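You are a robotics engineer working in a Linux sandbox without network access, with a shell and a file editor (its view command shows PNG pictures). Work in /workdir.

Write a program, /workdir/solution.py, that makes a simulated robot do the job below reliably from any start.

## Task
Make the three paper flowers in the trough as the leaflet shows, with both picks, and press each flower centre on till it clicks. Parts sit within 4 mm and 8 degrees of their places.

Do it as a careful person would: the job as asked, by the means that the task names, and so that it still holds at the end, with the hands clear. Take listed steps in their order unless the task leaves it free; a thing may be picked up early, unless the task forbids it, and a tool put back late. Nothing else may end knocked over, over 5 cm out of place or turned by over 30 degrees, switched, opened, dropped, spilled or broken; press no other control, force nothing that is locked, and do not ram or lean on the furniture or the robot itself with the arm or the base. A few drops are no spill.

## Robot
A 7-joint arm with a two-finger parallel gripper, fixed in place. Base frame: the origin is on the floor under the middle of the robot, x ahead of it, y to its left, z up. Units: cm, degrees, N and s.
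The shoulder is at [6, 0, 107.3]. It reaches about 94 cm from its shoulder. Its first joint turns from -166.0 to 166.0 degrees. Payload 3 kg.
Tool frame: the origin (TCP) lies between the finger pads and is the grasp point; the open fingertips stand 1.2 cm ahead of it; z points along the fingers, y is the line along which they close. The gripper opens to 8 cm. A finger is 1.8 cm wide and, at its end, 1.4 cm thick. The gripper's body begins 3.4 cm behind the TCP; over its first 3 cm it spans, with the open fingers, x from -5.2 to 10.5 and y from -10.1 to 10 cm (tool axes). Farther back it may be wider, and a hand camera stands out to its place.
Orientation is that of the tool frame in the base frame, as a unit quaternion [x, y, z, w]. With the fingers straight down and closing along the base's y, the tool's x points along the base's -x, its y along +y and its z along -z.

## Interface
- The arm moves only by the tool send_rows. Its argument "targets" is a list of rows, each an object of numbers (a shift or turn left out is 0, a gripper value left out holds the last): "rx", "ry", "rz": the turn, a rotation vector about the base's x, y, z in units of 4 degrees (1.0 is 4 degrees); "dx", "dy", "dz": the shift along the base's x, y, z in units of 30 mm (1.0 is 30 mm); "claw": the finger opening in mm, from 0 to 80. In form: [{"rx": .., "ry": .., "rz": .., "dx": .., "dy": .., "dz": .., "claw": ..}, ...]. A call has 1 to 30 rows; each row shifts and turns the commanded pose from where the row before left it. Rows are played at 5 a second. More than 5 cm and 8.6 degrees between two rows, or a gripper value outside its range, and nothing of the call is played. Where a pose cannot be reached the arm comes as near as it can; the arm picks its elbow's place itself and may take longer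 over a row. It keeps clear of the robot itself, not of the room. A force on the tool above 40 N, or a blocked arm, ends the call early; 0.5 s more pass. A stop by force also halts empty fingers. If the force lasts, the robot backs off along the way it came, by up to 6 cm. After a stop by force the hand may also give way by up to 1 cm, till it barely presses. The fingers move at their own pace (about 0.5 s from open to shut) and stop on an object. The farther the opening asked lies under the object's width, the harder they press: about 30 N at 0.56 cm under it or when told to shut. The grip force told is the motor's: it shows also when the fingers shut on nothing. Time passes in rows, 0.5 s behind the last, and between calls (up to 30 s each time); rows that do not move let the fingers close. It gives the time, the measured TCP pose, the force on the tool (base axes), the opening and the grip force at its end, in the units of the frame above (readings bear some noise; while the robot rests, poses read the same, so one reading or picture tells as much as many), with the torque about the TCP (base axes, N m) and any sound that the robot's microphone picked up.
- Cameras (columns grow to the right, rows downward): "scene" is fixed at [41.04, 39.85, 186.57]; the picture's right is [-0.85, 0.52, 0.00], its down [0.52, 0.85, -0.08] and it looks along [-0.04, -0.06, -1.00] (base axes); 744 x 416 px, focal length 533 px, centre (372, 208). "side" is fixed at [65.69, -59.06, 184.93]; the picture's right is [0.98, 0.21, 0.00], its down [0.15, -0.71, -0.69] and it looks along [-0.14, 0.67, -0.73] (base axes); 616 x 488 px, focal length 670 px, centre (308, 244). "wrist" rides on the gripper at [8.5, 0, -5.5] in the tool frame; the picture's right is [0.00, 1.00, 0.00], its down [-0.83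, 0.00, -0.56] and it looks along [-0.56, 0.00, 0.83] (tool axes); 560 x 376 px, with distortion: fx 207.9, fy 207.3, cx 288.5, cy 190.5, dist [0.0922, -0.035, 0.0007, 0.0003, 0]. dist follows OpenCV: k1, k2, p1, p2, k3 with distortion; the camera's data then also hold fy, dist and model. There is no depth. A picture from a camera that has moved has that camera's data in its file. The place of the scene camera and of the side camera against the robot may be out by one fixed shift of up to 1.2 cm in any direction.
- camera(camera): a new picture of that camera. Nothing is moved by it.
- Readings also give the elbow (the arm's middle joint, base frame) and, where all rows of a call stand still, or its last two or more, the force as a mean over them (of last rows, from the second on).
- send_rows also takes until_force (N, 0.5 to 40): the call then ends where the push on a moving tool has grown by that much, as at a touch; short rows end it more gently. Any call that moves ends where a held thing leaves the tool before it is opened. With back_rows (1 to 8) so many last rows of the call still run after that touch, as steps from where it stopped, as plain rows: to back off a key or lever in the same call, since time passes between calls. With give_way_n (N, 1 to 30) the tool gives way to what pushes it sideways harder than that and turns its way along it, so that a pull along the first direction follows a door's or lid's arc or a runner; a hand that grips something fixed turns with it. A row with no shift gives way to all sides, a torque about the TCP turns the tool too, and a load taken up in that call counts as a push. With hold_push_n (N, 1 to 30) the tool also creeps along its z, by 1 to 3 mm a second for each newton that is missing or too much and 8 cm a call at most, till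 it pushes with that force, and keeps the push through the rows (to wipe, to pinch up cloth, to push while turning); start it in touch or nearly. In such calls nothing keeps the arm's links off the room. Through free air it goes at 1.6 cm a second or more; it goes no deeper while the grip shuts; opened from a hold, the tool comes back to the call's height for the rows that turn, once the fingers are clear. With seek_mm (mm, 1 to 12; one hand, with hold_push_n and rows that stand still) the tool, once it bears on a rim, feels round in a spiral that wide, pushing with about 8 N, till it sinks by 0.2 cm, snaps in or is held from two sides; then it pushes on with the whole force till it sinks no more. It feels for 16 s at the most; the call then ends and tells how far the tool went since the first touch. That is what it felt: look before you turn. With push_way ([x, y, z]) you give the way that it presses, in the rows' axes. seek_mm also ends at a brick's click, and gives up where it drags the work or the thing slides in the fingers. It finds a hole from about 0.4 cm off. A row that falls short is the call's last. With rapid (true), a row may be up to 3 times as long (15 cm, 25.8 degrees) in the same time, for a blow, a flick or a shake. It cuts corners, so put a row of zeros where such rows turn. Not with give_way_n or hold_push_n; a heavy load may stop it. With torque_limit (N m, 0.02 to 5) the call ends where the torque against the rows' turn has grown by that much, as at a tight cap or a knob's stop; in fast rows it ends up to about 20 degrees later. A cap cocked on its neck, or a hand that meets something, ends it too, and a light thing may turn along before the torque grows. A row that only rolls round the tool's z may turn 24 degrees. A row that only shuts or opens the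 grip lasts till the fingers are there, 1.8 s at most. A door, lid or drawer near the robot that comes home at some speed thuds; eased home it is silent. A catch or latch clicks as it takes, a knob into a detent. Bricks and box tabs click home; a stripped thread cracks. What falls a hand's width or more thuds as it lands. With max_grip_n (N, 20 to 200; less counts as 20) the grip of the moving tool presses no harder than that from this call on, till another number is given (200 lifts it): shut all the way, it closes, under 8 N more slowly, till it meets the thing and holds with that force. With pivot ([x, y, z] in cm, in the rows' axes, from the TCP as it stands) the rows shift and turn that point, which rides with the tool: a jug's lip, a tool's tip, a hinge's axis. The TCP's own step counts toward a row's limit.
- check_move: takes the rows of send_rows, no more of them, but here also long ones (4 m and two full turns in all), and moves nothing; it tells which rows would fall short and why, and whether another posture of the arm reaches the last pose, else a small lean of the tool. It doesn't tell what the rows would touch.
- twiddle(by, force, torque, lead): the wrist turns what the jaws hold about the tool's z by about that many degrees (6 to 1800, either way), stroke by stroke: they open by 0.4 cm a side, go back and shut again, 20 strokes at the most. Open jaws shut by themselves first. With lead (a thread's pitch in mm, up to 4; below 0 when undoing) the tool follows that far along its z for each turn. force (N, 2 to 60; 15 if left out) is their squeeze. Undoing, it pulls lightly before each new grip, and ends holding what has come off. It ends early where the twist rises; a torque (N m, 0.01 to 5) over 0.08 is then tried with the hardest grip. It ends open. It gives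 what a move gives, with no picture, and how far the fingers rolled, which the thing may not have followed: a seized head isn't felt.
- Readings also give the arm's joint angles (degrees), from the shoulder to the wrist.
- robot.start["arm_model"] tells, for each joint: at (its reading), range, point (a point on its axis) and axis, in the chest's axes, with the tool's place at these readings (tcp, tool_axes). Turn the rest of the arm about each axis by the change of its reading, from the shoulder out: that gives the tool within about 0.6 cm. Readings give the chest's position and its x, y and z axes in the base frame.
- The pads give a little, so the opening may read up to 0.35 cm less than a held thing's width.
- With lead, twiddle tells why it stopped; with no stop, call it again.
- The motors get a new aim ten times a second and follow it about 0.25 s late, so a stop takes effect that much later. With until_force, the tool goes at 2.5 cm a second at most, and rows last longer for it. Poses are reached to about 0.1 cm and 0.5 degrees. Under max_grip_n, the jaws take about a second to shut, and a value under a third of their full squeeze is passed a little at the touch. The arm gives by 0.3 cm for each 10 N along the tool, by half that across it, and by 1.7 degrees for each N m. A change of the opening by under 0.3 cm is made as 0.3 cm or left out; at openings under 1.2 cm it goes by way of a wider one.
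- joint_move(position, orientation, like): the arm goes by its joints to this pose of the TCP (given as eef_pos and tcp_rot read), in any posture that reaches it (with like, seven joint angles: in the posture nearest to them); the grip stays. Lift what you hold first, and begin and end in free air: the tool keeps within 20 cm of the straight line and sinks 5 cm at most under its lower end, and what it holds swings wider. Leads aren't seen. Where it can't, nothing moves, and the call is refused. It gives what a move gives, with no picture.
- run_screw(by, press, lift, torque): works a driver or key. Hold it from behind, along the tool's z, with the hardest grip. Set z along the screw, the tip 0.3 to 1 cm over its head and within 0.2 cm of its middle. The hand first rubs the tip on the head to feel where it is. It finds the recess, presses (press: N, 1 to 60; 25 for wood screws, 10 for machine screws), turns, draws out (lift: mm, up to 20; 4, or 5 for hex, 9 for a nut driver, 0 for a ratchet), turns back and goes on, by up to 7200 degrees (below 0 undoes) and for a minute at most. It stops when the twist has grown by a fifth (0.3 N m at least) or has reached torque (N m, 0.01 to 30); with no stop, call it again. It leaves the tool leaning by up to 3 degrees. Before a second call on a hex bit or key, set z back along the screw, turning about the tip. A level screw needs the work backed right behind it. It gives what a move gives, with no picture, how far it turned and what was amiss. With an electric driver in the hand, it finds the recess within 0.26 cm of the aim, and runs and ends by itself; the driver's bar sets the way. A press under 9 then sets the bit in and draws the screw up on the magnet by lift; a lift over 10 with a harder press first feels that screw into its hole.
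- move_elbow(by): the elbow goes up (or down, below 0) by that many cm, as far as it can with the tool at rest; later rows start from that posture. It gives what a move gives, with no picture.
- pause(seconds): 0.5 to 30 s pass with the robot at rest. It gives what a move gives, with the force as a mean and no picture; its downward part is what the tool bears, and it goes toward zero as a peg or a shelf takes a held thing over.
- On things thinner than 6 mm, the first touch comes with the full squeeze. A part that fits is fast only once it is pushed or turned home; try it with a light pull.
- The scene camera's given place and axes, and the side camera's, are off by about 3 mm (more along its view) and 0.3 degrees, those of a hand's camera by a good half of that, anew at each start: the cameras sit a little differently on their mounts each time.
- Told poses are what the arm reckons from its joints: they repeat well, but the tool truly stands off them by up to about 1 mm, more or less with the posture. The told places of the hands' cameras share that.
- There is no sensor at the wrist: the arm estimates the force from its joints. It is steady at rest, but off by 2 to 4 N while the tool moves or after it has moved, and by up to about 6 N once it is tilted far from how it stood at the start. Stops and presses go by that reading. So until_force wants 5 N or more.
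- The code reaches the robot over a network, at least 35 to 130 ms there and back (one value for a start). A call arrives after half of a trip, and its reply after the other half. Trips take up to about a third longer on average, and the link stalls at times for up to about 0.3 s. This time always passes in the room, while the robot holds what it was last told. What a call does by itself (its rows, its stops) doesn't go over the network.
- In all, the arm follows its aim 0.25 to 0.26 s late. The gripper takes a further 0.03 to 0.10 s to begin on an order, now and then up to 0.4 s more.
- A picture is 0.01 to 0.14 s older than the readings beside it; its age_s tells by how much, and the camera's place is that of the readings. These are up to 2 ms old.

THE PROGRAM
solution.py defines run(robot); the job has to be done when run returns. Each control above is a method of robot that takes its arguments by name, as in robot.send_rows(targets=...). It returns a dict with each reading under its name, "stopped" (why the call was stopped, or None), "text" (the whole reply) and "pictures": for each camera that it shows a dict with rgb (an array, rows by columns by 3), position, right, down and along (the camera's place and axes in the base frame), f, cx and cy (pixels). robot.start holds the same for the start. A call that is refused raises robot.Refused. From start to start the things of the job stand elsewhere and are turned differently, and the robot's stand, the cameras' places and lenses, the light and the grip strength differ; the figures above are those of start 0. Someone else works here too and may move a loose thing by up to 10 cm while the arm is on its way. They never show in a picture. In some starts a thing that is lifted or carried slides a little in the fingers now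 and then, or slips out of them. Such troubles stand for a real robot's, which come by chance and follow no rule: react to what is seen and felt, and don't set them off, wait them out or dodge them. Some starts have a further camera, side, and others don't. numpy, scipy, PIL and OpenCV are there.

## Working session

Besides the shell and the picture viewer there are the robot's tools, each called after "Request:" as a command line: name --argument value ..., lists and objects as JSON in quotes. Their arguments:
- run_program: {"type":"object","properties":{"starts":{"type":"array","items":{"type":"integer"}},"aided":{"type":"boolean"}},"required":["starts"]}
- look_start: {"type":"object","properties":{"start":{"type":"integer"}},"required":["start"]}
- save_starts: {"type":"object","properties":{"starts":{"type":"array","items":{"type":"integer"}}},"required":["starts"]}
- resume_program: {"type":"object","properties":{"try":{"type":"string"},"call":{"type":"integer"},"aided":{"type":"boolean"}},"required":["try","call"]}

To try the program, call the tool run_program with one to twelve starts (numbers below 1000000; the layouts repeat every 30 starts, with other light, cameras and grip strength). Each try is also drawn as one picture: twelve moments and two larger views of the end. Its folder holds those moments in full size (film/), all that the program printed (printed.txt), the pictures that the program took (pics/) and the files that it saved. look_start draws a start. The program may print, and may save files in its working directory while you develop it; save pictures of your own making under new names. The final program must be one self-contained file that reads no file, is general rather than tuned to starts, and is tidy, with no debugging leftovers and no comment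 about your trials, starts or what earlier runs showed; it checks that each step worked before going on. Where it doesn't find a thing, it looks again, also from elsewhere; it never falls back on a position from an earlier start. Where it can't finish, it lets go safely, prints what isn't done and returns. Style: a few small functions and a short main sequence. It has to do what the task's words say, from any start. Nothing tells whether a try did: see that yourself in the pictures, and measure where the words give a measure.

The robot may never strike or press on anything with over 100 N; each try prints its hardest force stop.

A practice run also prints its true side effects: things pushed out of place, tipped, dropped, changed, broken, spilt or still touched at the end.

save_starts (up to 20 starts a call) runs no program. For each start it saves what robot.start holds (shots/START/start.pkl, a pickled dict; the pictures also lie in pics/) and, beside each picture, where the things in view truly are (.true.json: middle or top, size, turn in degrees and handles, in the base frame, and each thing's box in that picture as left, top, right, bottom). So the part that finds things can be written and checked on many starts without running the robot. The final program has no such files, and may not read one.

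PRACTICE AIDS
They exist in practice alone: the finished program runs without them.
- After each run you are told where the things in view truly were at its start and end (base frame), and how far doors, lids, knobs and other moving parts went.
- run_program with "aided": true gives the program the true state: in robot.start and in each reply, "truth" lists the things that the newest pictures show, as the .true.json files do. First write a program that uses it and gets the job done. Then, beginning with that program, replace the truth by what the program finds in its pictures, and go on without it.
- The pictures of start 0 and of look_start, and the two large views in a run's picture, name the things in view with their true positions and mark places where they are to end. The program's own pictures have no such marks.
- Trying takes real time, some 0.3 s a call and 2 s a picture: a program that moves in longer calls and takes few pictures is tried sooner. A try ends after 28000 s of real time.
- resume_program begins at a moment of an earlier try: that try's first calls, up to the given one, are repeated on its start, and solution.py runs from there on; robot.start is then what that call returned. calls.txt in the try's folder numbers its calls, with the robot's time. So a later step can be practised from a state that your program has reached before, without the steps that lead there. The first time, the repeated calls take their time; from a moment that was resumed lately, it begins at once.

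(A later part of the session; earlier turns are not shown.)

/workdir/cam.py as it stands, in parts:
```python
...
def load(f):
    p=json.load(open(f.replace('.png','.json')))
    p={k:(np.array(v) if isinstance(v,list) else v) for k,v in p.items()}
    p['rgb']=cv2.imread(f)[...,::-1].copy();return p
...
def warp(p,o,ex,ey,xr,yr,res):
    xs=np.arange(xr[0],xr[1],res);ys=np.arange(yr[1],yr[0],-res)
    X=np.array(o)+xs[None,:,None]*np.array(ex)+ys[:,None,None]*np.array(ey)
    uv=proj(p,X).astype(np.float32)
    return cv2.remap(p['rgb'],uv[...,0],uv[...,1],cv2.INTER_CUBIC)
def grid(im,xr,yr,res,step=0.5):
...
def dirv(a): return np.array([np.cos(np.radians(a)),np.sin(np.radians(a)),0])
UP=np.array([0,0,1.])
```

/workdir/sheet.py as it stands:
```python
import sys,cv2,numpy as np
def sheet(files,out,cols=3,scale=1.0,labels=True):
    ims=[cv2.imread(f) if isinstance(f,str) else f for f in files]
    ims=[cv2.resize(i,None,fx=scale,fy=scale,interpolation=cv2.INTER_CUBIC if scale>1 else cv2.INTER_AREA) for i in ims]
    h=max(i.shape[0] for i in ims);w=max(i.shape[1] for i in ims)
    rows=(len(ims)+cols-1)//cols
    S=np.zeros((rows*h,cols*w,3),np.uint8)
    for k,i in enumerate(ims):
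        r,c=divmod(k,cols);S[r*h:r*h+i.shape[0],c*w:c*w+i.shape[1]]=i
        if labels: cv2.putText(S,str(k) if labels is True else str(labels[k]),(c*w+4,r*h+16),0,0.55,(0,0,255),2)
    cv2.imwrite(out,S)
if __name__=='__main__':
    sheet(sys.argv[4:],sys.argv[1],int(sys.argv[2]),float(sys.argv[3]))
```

Request:
run_program --starts '[30,34]' --aided true

```text
start 30: the program ran to its end; ended at 110 s after 106 calls; force stops 0; side effects: none; picture: runs/014_start30/film.png
truly, at the start (base frame, cm): flower trough middle [50.8, 32.3, 77.4], turned -110.0 degrees; short stem middle [77.1, 15.6, 79.9], turned -45.0 degrees; leaf pair middle [26.1, 41.4, 76.7], turned -56.0 degrees; large petal ring middle [32.8, 59.7, 76.9], turned -46.0 degrees; small petal ring middle [32.2, 47.3, 76.8], turned -46.0 degrees; long stem middle [81.7, 11.0, 81.4], turned -45.0 degrees; leaf pair middle [20.2, 47.5, 76.7], turned -41.0 degrees; large petal ring middle [26.9, 65.8, 76.9], turned -46.0 degrees; small petal ring middle [26.3, 53.4, 76.8], turned -46.0 degrees; medium stem middle [72.6, 20.2, 80.6], turned -45.0 degrees; leaf pair middle [14.3, 53.7, 76.7], turned -26.0 degrees; large petal ring middle [38.8, 53.5, 76.9], turned -46.0 degrees; small petal ring middle [20.5, 59.5, 76.8], turned -46.0 degrees; heart pick middle [73.3, 6.8, 78.3], turned -45.0 degrees; butterfly pick middle [68.0, 12.1, 78.3], turned -45.0 degrees; flower centre middle [59.8, 3.0, 76.3], turned 115.0 degrees
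truly, at the end (base frame, cm): flower trough middle [50.8, 32.3, 77.4], turned -110.0 degrees; short stem middle [77.1, 15.6, 79.9], turned -45.0 degrees; leaf pair middle [26.1, 41.4, 76.7], turned -56.0 degrees; large petal ring middle [32.8, 59.7, 76.9], turned -46.0 degrees; small petal ring middle [32.2, 47.3, 76.8], turned -46.0 degrees; long stem middle [81.7, 11.0, 81.4], turned -45.0 degrees; leaf pair middle [20.2, 47.5, 76.7], turned -41.0 degrees; large petal ring middle [26.9, 65.8, 76.9], turned -46.0 degrees; small petal ring middle [26.3, 53.4, 76.8], turned -46.0 degrees; medium stem middle [72.6, 20.2, 80.6], turned -45.0 degrees; leaf pair middle [14.3, 53.7, 76.7], turned -26.0 degrees; large petal ring middle [38.8, 53.5, 76.9], turned -46.0 degrees; small petal ring middle [20.5, 59.5, 76.8], turned -46.0 degrees; heart pick middle [73.3, 6.8, 78.3], turned -45.0 degrees; butterfly pick middle [68.0, 12.1, 78.3], turned -45.0 degrees; flower centre middle [59.8, 3.0, 76.3], turned 115.0 degrees
plain rms [0.5 0.5 0.8] xy [0.9 1.  0.5 0.8 0.7 0.6 0.3 0.3] z [ 0.  -1.  -0.4 -0.7 -1.5 -0.9 -0.1 -0.4]
still rms [0.5 0.4 0.7] xy [0.1 0.8 0.7 0.8 1.  0.4 0.3 0.4] z [ 0.2 -0.6 -0.6 -0.7 -1.3 -0.6 -0.4 -0.2]
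cam rms [0.3 0.3 0.3] xy [0.2 0.5 0.6 0.4 0.1 0.8 0.4 0.2] z [0.4 0.2 0.2 0.2 0.1 0.2 0.4 0.3]
i1 rms [0.3 0.4 0.6] xy [0.2 0.2 0.5 0.6 0.6 0.6 0.3 0.4] z [ 0.2 -0.7 -0.6 -0.4 -0.7 -0.9 -0.4 -0.2]
i2 rms [0.4 0.6 0.6] xy [0.2 0.2 0.9 0.4 0.5 0.1 1.5 0.7] z [ 0.2 -0.6 -0.5 -0.5 -0.9 -0.6 -0.6 -0.5]
i3 rms [0.5 0.4 0.6] xy [0.2 0.2 0.8 0.9 0.5 0.1 0.9 0.4] z [ 0.2 -0.6 -0.5 -0.6 -1.  -0.6 -0.8 -0.4]
i4 rms [0.2 0.4 0.7] xy [0.5 0.2 0.2 0.3 0.4 0.1 0.8 0.4] z [ 0.1 -0.6 -1.  -0.6 -1.  -0.6 -0.6 -0.4]
desc rms [0.4 0.4 0.6] xy [0.7 0.8 0.2 0.1 0.7 0.2 0.3 0.7] z [-0.2 -0.5 -0.8 -0.2 -1.1 -0.3 -0.7 -0.1]
desc2 rms [0.4 0.6 0.8] xy [0.6 0.6 0.2 0.9 1.  0.9 0.6 0.2] z [-0.5 -1.2 -0.9 -0.7 -0.5 -1.1 -0.4 -0.8]
dither rms [0.3 0.2 0.7] xy [0.1 0.4 0.2 0.2 0.5 0.4 0.7 0.2] z [-0.2 -0.8 -0.8 -0.7 -0.7 -0.8 -0.5 -0.5]
dict_keys(['stopped', 'text', 'would fall short', 'truth', 'pictures']) would fall short: row 1 (row 1: the arm is stretched; short by 37.5 cm and 0.0 degrees; no clear posture reaches the last pose from here)
every row is in reach

start 34: the program ran to its end; ended at 112 s after 106 calls; force stops 0; side effects: none; picture: runs/014_start34/film.png
truly, at the start (base frame, cm): flower trough middle [51.1, 31.4, 77.4], turned 161.0 degrees; short stem middle [82.5, 19.7, 79.9], turned -44.0 degrees; leaf pair middle [28.3, 45.5, 76.7], turned -60.0 degrees; large petal ring middle [36.2, 63.3, 76.9], turned -50.0 degrees; small petal ring middle [34.8, 51.0, 76.8], turned -50.0 degrees; long stem middle [87.2, 15.2, 81.4], turned -44.0 degrees; leaf pair middle [22.8, 51.9, 76.7], turned -45.0 degrees; large petal ring middle [30.6, 69.7, 76.9], turned -50.0 degrees; small petal ring middle [29.3, 57.4, 76.8], turned -50.0 degrees; medium stem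 middle [77.9, 24.2, 80.6], turned -44.0 degrees; leaf pair middle [17.3, 58.4, 76.7], turned -30.0 degrees; large petal ring middle [41.7, 56.7, 76.9], turned -50.0 degrees; small petal ring middle [23.8, 63.9, 76.8], turned -50.0 degrees; heart pick middle [78.8, 10.8, 78.3], turned -44.0 degrees; butterfly pick middle [73.4, 16.0, 78.3], turned -44.0 degrees; flower centre middle [77.9, 5.3, 76.3], turned 41.0 degrees
truly, at the end (base frame, cm): flower trough middle [51.1, 31.4, 77.4], turned 161.0 degrees; short stem middle [82.5, 19.7, 79.9], turned -44.0 degrees; leaf pair middle [28.3, 45.5, 76.7], turned -60.0 degrees; large petal ring middle [36.2, 63.3, 76.9], turned -50.0 degrees; small petal ring middle [34.8, 51.0, 76.8], turned -50.0 degrees; long stem middle [87.2, 15.2, 81.4], turned -44.0 degrees; leaf pair middle [22.8, 51.9, 76.7], turned -45.0 degrees; large petal ring middle [30.6, 69.7, 76.9], turned -50.0 degrees; small petal ring middle [29.3, 57.4, 76.8], turned -50.0 degrees; medium stem middle [77.9, 24.2, 80.6], turned -44.0 degrees; leaf pair middle [17.3, 58.4, 76.7], turned -30.0 degrees; large petal ring middle [41.7, 56.7, 76.9], turned -50.0 degrees; small petal ring middle [23.8, 63.9, 76.8], turned -50.0 degrees; heart pick middle [78.8, 10.8, 78.3], turned -44.0 degrees; butterfly pick middle [73.4, 16.0, 78.3], turned -44.0 degrees; flower centre middle [77.9, 5.3, 76.3], turned 41.0 degrees
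plain rms [0.5 0.5 0.2] xy [0.3 0.5 0.5 0.9 0.7 0.7 0.6 0.8] z [ 0.1 -0.2 -0.2 -0.1 -0.3 -0.4 -0.2  0.3]
still rms [0.5 0.4 0.3] xy [0.1 0.6 0.4 0.8 0.7 0.8 0.7 0.5] z [ 0.1 -0.1 -0.2 -0.2 -0.8 -0.3  0.   0.2]
cam rms [0.3 0.3 0.2] xy [0.4 0.5 0.3 0.2 0.2 0.6 0.3 0.5] z [ 0.   0.5  0.2  0.1 -0.   0.   0.2  0. ]
i1 rms [0.3 0.4 0.3] xy [0.1 0.5 0.4 0.4 0.4 0.8 0.3 0.6] z [ 0.2 -0.4 -0.1 -0.1 -0.4 -0.1  0.   0.6]
i2 rms [0.5 0.4 0.4] xy [0.  0.8 1.1 0.4 0.3 0.6 0.2 0.9] z [ 0.2 -0.3 -0.1 -0.2 -0.4 -0.1 -0.1  0.9]
i3 rms [0.4 0.3 0.3] xy [0.  0.2 0.8 0.8 0.3 0.8 0.2 0.5] z [ 0.2 -0.4  0.  -0.1 -0.4 -0.2  0.   0.6]
i4 rms [0.4 0.5 0.4] xy [0.1 0.9 0.6 0.9 0.8 0.6 0.2 0.4] z [ 0.2 -0.3 -0.1  0.  -0.9 -0.2  0.   0.6]
desc rms [0.4 0.4 0.2] xy [0.3 0.8 0.5 0.6 0.2 0.4 0.7 0.8] z [ 0.4 -0.1  0.2 -0.4  0.3 -0.1  0.2 -0.1]
desc2 rms [0.3 0.4 0.3] xy [0.6 0.2 0.8 0.8 0.3 0.1 0.4 0.6] z [ 0.1  0.1  0.2 -0.7  0.1  0.3  0.3  0.4]
dither rms [0.3 0.2 0.2] xy [0.7 0.3 0.3 0.2 0.1 0.2 0.4 0.3] z [ 0.2 -0.1 -0.1 -0.3 -0.4  0.   0.   0.4]
dict_keys(['stopped', 'text', 'would fall short', 'truth', 'pictures']) would fall short: row 1 (row 1: the arm is stretched; short by 37.5 cm and 0.0 degrees; no clear posture reaches the last pose from here)
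every row is in reach
```

```bash
cd /workdir; python3 - <<'E'
import cv2,numpy as np
from sheet import sheet
def crop(f,x,y,w,h,s): 
    im=cv2.imread(f);return cv2.resize(im[y:y+h,x:x+w],None,fx=s,fy=s,interpolation=cv2.INTER_CUBIC)
d='runs/005_start0/pics/%03d_wrist.png'
L=[crop(d%38,190,50,210,150,3),crop(d%46,180,70,260,150,2.5),crop(d%36,70,160,210,110,3),crop(d%36,310,160,210,110,3),crop(d%62,180,160,210,100,3),crop(d%67,240,190,105,75,6),crop(d%36,140,230,130,90,5),crop(d%36,340,230,130,90,5),crop(d%44,200,0,210,120,3)]
sheet(L,'tmp/a.png',3)
E
```

```text
(no output)
```

View /workdir/tmp/a.png

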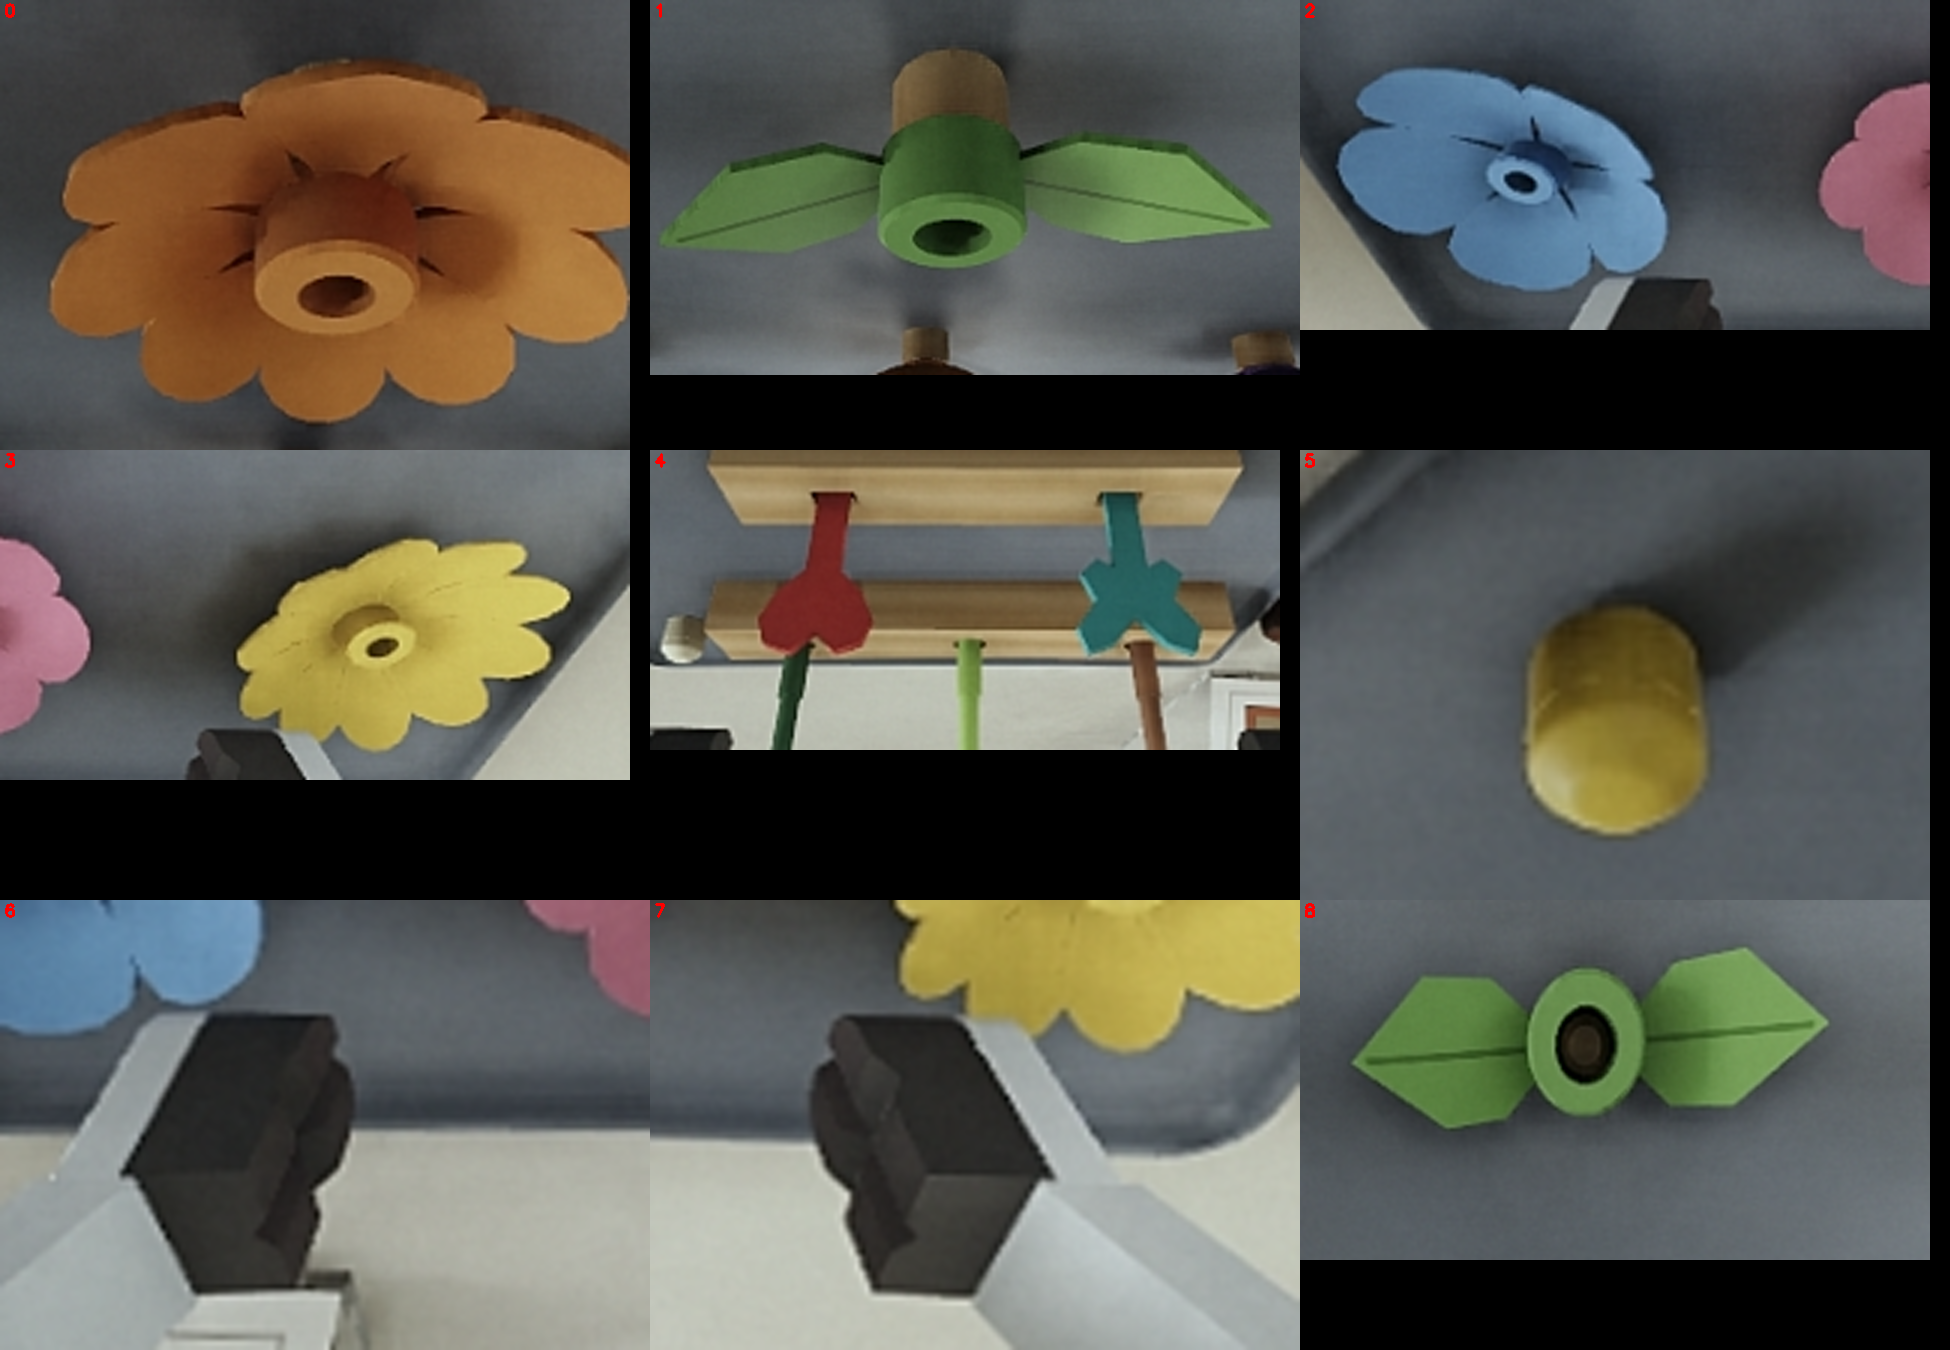

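```bash
cd /workdir; cat > tmp/rect.py <<'E'
import sys; sys.path.insert(0,'/workdir')
from cam import *; from sheet import sheet; import glob
d='runs/005_start0/pics/%03d_wrist.png'
L=[]
p=load(d%62);ex=dirv(-45)
for c in ([73.3,6.8],[68.0,12.1]):
    o=np.array([*c,75.5])-0.15*dirv(45);xr,yr=(-2.5,2.5),(1,7);L.append(grid(warp(p,o,ex,UP,xr,yr,.011),xr,yr,.011))
p=load(d%44);xr,yr=(-3.2,3.2),(-2,2);L.append(grid(warp(p,[20.2,47.5,76.8],dirv(-41),dirv(49),xr,yr,.011),xr,yr,.011))
p=load(d%59)
for z,c,xr,yr in ((76.9,[70.65,9.45],(-8,8),(-4,4)),(77.5,[77.1,15.6],(-10,10),(-4,4)),(76,[68,7],(-16,16),(-19,19))):
    r=(xr[1]-xr[0])/560;L.append(grid(warp(p,[*c,z],dirv(-45),dirv(45),xr,yr,r),xr,yr,r,1))
sheet(L,'tmp/a.png',3)
E
python3 tmp/rect.py
```

```text
(no output)
```

View /workdir/tmp/a.png

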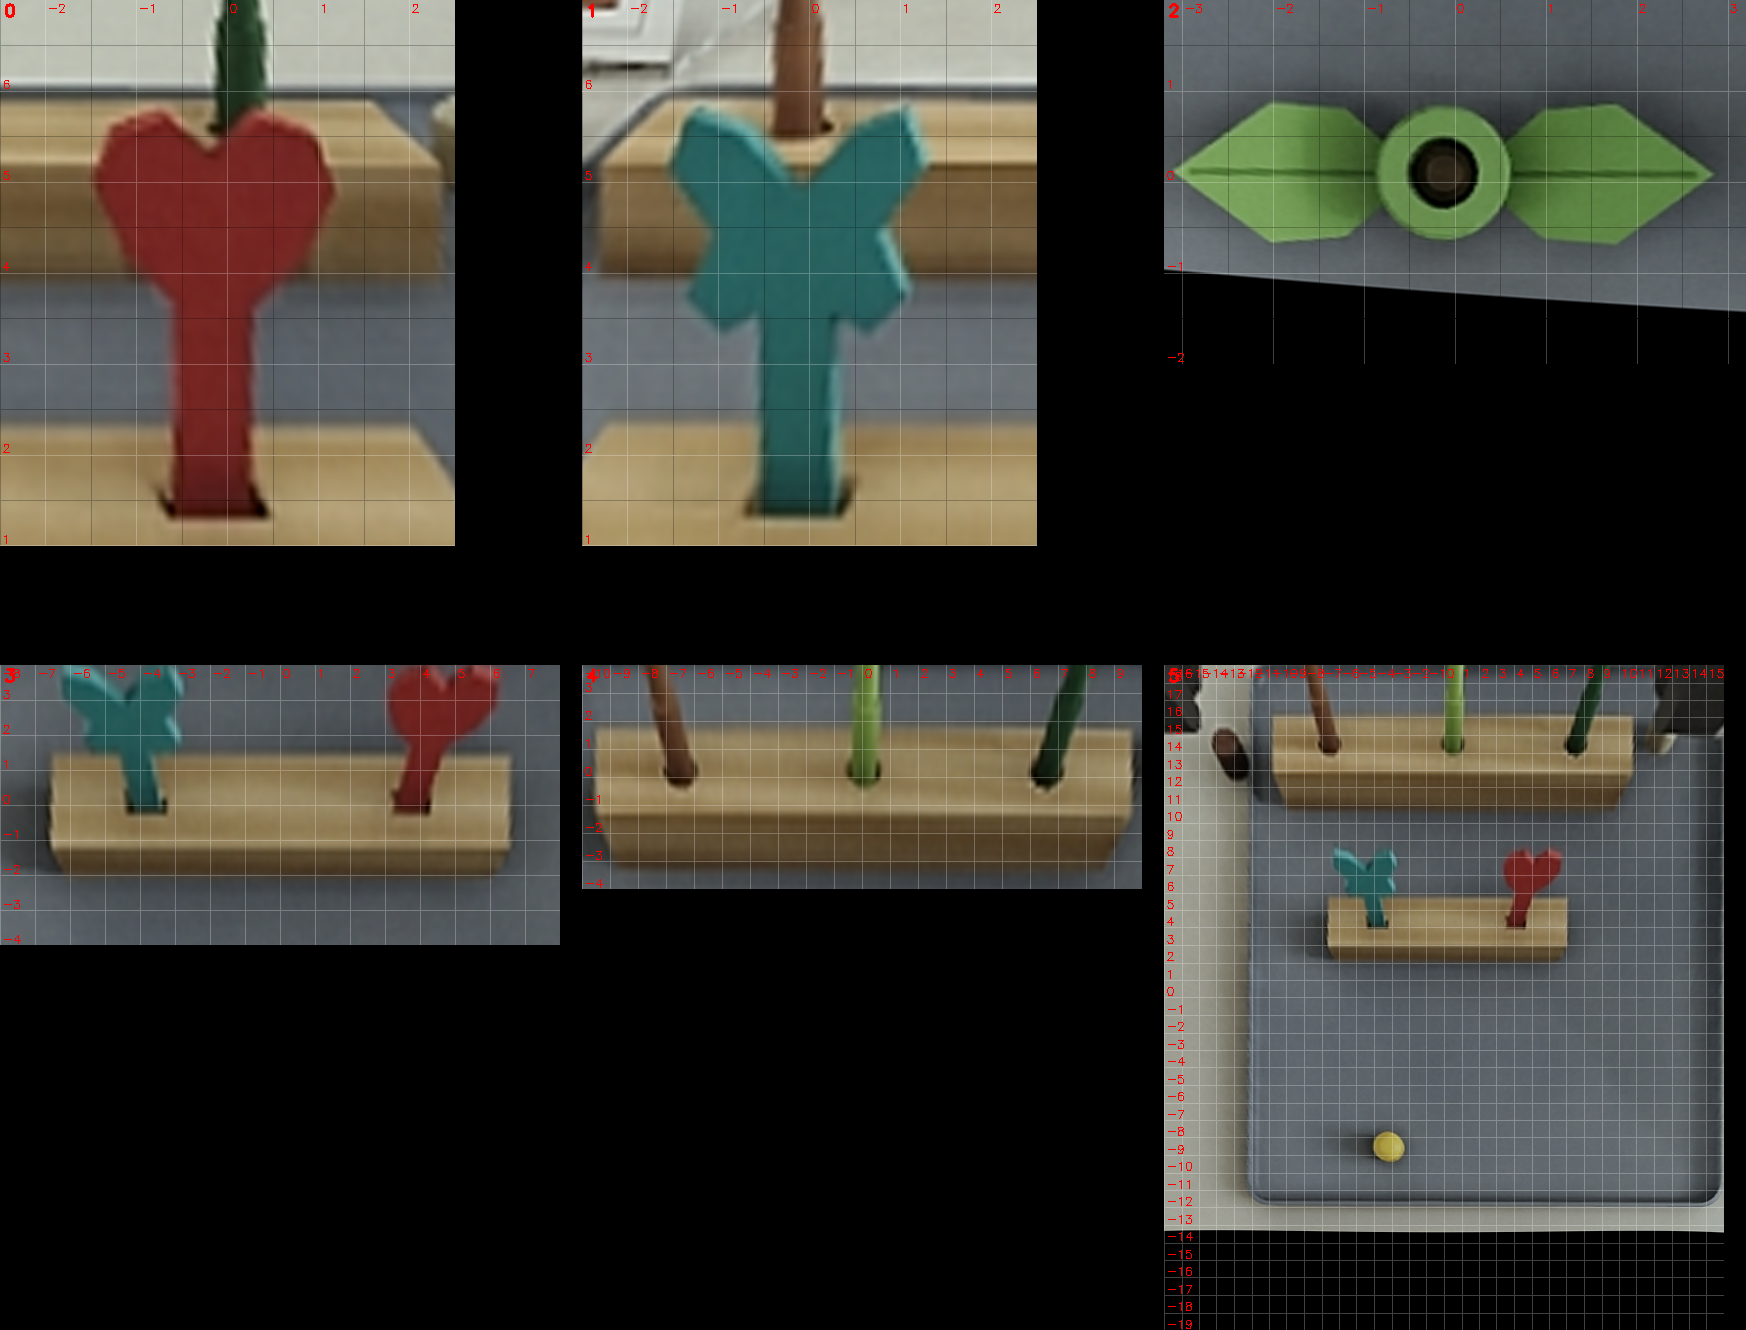

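```bash
cd /workdir; cat > vis.py <<'E'
import cv2
import numpy as np
from numpy.linalg import inv, norm
from scipy.spatial.transform import Rotation
UP = np.array([0.0, 0.0, 1.0])

def shift(x=0.0, y=0.0, z=0.0):
    pose = np.eye(4); pose[:3, 3] = x, y, z
    return pose
def turn(x=0.0, y=0.0, z=0.0):
    pose = np.eye(4); pose[:3, :3] = Rotation.from_rotvec([x, y, z], degrees=True).as_matrix()
    return pose
def carry(pose, points): return np.asarray(points) @ pose[:3, :3].T + pose[:3, 3]
def box(x, y, z): return np.array([(a, b, c) for a in x for b in y for c in z], float)
def lathe(*profile):
    a = np.linspace(0, 2 * np.pi, 24, endpoint=False)
    return np.vstack([np.c_[r * np.cos(a), r * np.sin(a), np.full(24, z)] for r, z in profile])
def spun(piece, count): return [carry(turn(z=360 * k / count), piece) for k in range(count)]
MOUNT = shift(8.5, 0, -5.47) @ turn(y=-34) @ turn(z=90)

class View:
    def __init__(self, picture, offset=(0,0,0), balance=(1,1,1)):
        self.lens = np.array([[picture['f'], 0, picture['cx']], [0, picture['fy'], picture['cy']], [0, 0, 1]])
        told = shift(*picture['position'])
        told[:3, :3] = np.transpose([picture['right'], picture['down'], picture['along']])
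        self.tool = told @ inv(MOUNT)
        self.camera = self.tool @ shift(*offset) @ MOUNT
        self.size = picture['rgb'].shape[:2]
        maps = cv2.initUndistortRectifyMap(self.lens, np.array(picture['dist']), None, self.lens, self.size[::-1], cv2.CV_32FC1)
        self.rgb = cv2.remap(np.float32(picture['rgb']) * np.float32(balance), *maps, cv2.INTER_CUBIC).clip(1)
        self.hidden = cv2.dilate(np.uint8(self.rgb.max(2) <= 1), np.ones((7, 7))) > 0
    def project(self, points):
        p = carry(inv(self.camera), points)
        return (p[..., :2] / np.maximum(p[..., 2:], 1)) @ self.lens[:2, :2] + self.lens[:2, 2]
    def silhouette(self, pieces, pose):
        mask = np.zeros(self.size, np.uint8)
        for piece in pieces:
            hull = cv2.convexHull(np.float32(self.project(carry(pose, piece))))
            cv2.fillConvexPoly(mask, np.int32(hull * 16), 1, shift=4)
        return mask

def sample(image, uv):
    uv = np.float32(uv)
    return cv2.remap(np.float32(image), uv[..., 0], uv[..., 1], cv2.INTER_LINEAR, borderMode=cv2.BORDER_REPLICATE)

def outline(view, pieces, pose):
    points, normals = [], []
    for piece in pieces:
        uv = view.project(carry(pose, piece))
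        a = cv2.convexHull(np.float32(uv), returnPoints=False)[:, 0]
        b = np.roll(a, -1)
        sides = uv[b] - uv[a]
        length = norm(sides, axis=1)
        k, share = np.divmod(np.interp(np.arange(0, length.sum(), 2), np.r_[0, length.cumsum()], np.arange(len(a) + 1)), 1)
        k = k.astype(int) % len(a)
        points.append(piece[a[k]] + share[:, None] * (piece[b[k]] - piece[a[k]]))
        normals.append(sides[k, ::-1] * [1, -1] / length[k, None])
    points, normals = np.vstack(points), np.vstack(normals)
    uv = view.project(carry(pose, points))
    free = sample(view.silhouette(pieces, pose), (uv + 2 * normals)[None])[0] < 0.5
    free &= sample(view.hidden, uv[None])[0] == 0
    return points[free], normals[free]

def find_edges(view, like, uv, normals, reach):
    t = np.arange(-reach - 2.5, reach + 2.6, 0.5)
    at = uv[:, None] + normals[:, None] * t[:, None]
    side = normals[:, None, ::-1] * [1, -1] * 0.8
    colours = sum(sample(view.rgb, at + k * side) for k in (-1, 0, 1)) / 3
    step = norm(colours[:, 4:] - colours[:, :-4], axis=2)[:, 2:-2]
    like = sample(like, at)
    worth = step * like[:, :-8] * (1 - 0.7 * like[:, 8:])
    peak = (step[:, 1:-1] >= step[:, :-2]) & (step[:, 1:-1] >= step[:, 2:])
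    worth = worth[:, 1:-1] * peak * (1 - 0.5 * (t[5:-5] / reach) ** 2)
    i, k = np.arange(len(uv)), worth.argmax(1)
    a, b, c = step[i, k], step[i, k + 1], step[i, k + 2]
    return t[5:-5][k] + np.clip(0.25 * (c - a) / (2 * b - a - c + 1e-6), -.5, .5), np.clip(worth[i, k] / 12, 0, 1)
E
cat > shapes.py <<'E'
from vis import *
def stem(L): return [lathe((.45,0),(.45,4)),lathe((.35,4),(.35,L-2.4)),lathe((.24,L-2.4),(.24,L-.2),(.12,L))]
def ring(n,R,a,b,z1,slope=0.4,th=.08):
    t=np.linspace(-np.pi/2,np.pi/2,11)
    x=np.r_[.4,R-a+a*np.cos(t),.4];y=np.r_[-.3,b*np.sin(t),.3];z=z1-slope*(R-np.hypot(x,y))
    return spun(np.r_[np.c_[x,y,z],np.c_[x,y,z-th]],n)+[lathe((.6,0),(.6,.8))]
def mirrored(*halves): return [np.array([(s*x,y,z) for x,z in h for y in (-.15,.15)]) for h in halves for s in (-1,1)]
SHANK=[box((-.45,.45),(-.15,.15),(0,4))]
heart=SHANK+mirrored([(0,3.4),(.45,3.65),(1,4.15),(1.3,4.9),(1.15,5.5),(.55,5.7),(0,5.25)])
butterfly=SHANK+mirrored([(0,4),(.95,4.45),(1.4,5.1),(1.15,5.7),(0,4.85)],[(0,3.7),(.7,3.4),(1.2,3.75),(.95,4.45),(0,4.5)])
def leaf(z0=.3,z1=.85,th=.1):
    return [lathe((.7,0),(.7,.9))]+spun(np.array([(x,s*y,z0+(z1-z0)*(x-.6)/2.25-d) for x,y in ((.6,.2),(1.1,.68),(1.85,.75),(2.85,0)) for s in (-1,1) for d in (0,th)]),2)
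centre=[lathe((.8,0),(.8,1.1),(.68,1.35),(.4,1.53),(0,1.6))]
def trough(a=11.7,b=4,c=11.5,d=3.8): return [np.r_[box((-a,a),(-b,b),(4.5,4.9)),box((-c,c),(-d,d),(0,))]]
def holes(z=4.7): return [lathe((.5,z))+[x,.6,0] for x in (-7.5,0,7.5)]+[box((x-.52,x+.52),(-2.27,-1.83),(z,)) for x in (-3.75,3.75)]
E
cat > data.py <<'E'
import json,glob,numpy as np
from cam import load
from shapes import *
RUNS={s:f'runs/013_start{s}' for s in (30,33,37,41,51,59)}
def P(t): return shift(t['centre'][0],t['centre'][1],t['foot_top_z'][0])@turn(z=t['yaw'])
def survey(s):
    J=json.load(open(RUNS[s]+'/log.json'));fs=sorted(glob.glob(RUNS[s]+'/pics/*wrist.png'))[1:]
    T=[]
    for t in J['truth']:
        if not any(t['centre']==u['centre'] and t['name']==u['name'] for u in T): T.append(t)
    g=lambda n:[t for t in T if n in t['name']]
    poses={'trough':P(g('trough')[0]),'heart':P(g('heart')[0]),'butterfly':P(g('butterfly')[0])}
    for n in ('short','long','medium'): poses[n]=P(g(n)[0])
    for t in g('centre'): poses['gold']=P(t)
    key=lambda t:t['centre'][1]
    for n,t in zip(('blue','pink','yellow','white','orange','purple','leaf0','leaf1','leaf2'),sorted(g('large'),key=key)+sorted(g('small'),key=key)+sorted(g('leaf'),key=key)): poses[n]=P(t)
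    return [(l,load(f)) for l,f in zip(J['log'],fs)],poses
SH=dict(trough=trough(),heart=heart,butterfly=butterfly,short=stem(8.8),long=stem(11.8),medium=stem(10.3),gold=centre,blue=ring(5,2.8,1,1.2,1.1),pink=ring(6,2.8,1,1.1,1.1),yellow=ring(10,2.8,.8,.65,1.1),white=ring(6,2,.7,.75,1.0,.55),orange=ring(8,2,.6,.6,1.0,.55),purple=ring(5,2,.7,.8,1.0,.55),leaf0=leaf(),leaf1=leaf(),leaf2=leaf())
def draw(view,items,scale=3,crop=None):
    im=np.uint8(view.rgb.clip(0,255))[...,::-1];im=cv2.resize(im,None,fx=scale,fy=scale,interpolation=cv2.INTER_CUBIC).copy();U=[]
    for pieces,pose in items:
        p,n=outline(view,pieces,pose);uv=(view.project(carry(pose,p))+.5)*scale-.5;U.append(uv)
        for u in uv: cv2.circle(im,(int(round(u[0])),int(round(u[1]))),1 if scale>2 else 0,(0,0,255),-1)
    if crop:
        c=np.vstack(U);c=((c.min(0)+c.max(0))/2).astype(int);im=cv2.getRectSubPix(im,crop,(float(c[0]),float(c[1])))
    return im
E
cat > tmp/col.py <<'E'
import sys; sys.path.insert(0,'/workdir')
from data import *
np.set_printoptions(precision=2,suppress=True,linewidth=200)
from sheet import sheet
for s in RUNS:
    L,poses=survey(s);out=[]
    for l,p in L:
        v=View(p);hsv=cv2.cvtColor(v.rgb,cv2.COLOR_RGB2HSV)
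        m=v.silhouette([box((-5,5),(-5,5),(75,))+[*poses['trough'][:2,3],0]+0],np.eye(4))
        b=(hsv[...,1]<.2)&(hsv[...,2]>np.percentile(hsv[...,2],70))&(hsv[...,2]<250)
        c=np.median(v.rgb[b],0);out.append('%.2f/%.2f/%d/%d'%(c[0]/c[1],c[2]/c[1],c[1],np.percentile(hsv[...,2],90)))
    print(s,' '.join(out))
L,poses=survey(37)
ims=[]
for k in (2,5,8,12,15):
    v=View(L[k][1]);ims.append(draw(v,[(SH[n],poses[n]) for n in poses],1.5))
sheet(ims,'tmp/a.png',2)
print(Rotation.from_rotvec([-26.86,-26.79,87.07],degrees=True).as_matrix(),MOUNT)
E
python3 tmp/col.py
```

```text
30 1.05/0.93/206/222 1.06/0.93/213/232 1.06/0.92/199/216 1.06/0.93/205/219 1.06/0.92/201/217 1.06/0.92/201/217 1.06/0.92/182/196 1.06/0.93/196/213 1.06/0.92/209/227 1.06/0.92/196/211 1.06/0.92/195/209 1.05/0.93/223/239 1.06/0.93/209/224 1.05/0.93/199/211 1.06/0.93/192/213 1.07/0.92/171/193 1.07/0.92/182/201 1.05/0.93/199/211 1.06/0.92/196/212
33 1.02/0.97/237/247 1.03/0.95/229/254 1.03/0.95/235/254 1.01/0.97/245/254 1.01/0.98/227/232 1.01/0.97/241/248 1.02/0.97/241/252 1.01/0.98/236/241 1.01/0.97/230/235 1.01/0.97/239/247 1.01/0.97/241/251 1.01/0.97/229/236 1.02/0.97/234/253 1.01/0.97/210/217 1.02/0.97/210/224 1.03/0.97/216/227 1.02/0.97/211/230 1.01/0.97/230/237 1.02/0.97/238/248
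37 1.03/0.95/194/206 1.02/0.96/211/224 1.03/0.96/207/223 1.03/0.94/189/199 1.03/0.94/197/207 1.04/0.93/183/197 1.04/0.94/190/203 1.04/0.93/184/196 1.04/0.94/192/204 1.04/0.94/183/193 1.04/0.94/174/186 1.03/0.95/207/216 1.04/0.94/177/187 1.04/0.94/185/197 1.04/0.94/183/197 1.05/0.93/173/187 1.04/0.94/174/184 1.03/0.94/191/200 1.03/0.94/178/190
41 1.07/0.93/218/237 1.07/0.94/226/243 1.07/0.93/206/222 1.07/0.93/218/236 1.07/0.93/200/219 1.07/0.92/203/222 1.07/0.92/200/219 1.07/0.93/203/222 1.07/0.93/203/222 1.08/0.92/202/222 1.07/0.93/210/232 1.07/0.93/204/221 1.08/0.92/202/221 1.07/0.92/199/217 1.08/0.92/175/200 1.07/0.94/174/191 1.08/0.92/185/205 1.07/0.92/214/233 1.07/0.92/193/210
51 1.00/0.98/222/227 1.01/0.98/189/194 1.01/0.97/184/189 1.00/0.98/196/200 1.01/0.99/195/201 1.01/0.98/182/189 1.01/0.97/180/186 1.00/0.99/196/201 1.01/0.98/178/182 1.02/0.97/198/205 1.01/0.98/184/188 1.00/0.98/203/207 1.00/0.99/180/187 1.00/0.98/202/208 1.01/0.99/192/201 1.01/0.98/181/190 0.99/0.99/190/200 1.00/0.98/197/202 1.00/0.98/201/205
59 0.99/1.01/238/251 0.99/1.03/216/244 1.00/1.01/191/213 0.99/1.01/246/254 0.99/1.01/230/238 0.98/1.01/238/244 0.99/1.01/227/236 0.99/1.01/207/213 0.99/1.01/222/228 0.99/1.01/223/228 0.98/1.01/230/238 0.99/1.01/225/236 0.99/1.02/215/227 0.99/1.01/225/233 0.99/1.02/207/227 0.99/1.01/206/218 0.99/1.01/199/212 0.99/1.01/235/243 1.00/1.01/221/228
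[[ 0.   -0.83 -0.56]
 [ 1.   -0.    0.  ]
 [-0.   -0.56  0.83]] [[ 0.   -0.83 -0.56  8.5 ]
 [ 1.    0.    0.    0.  ]
 [ 0.   -0.56  0.83 -5.47]
 [ 0.    0.    0.    1.  ]]
```

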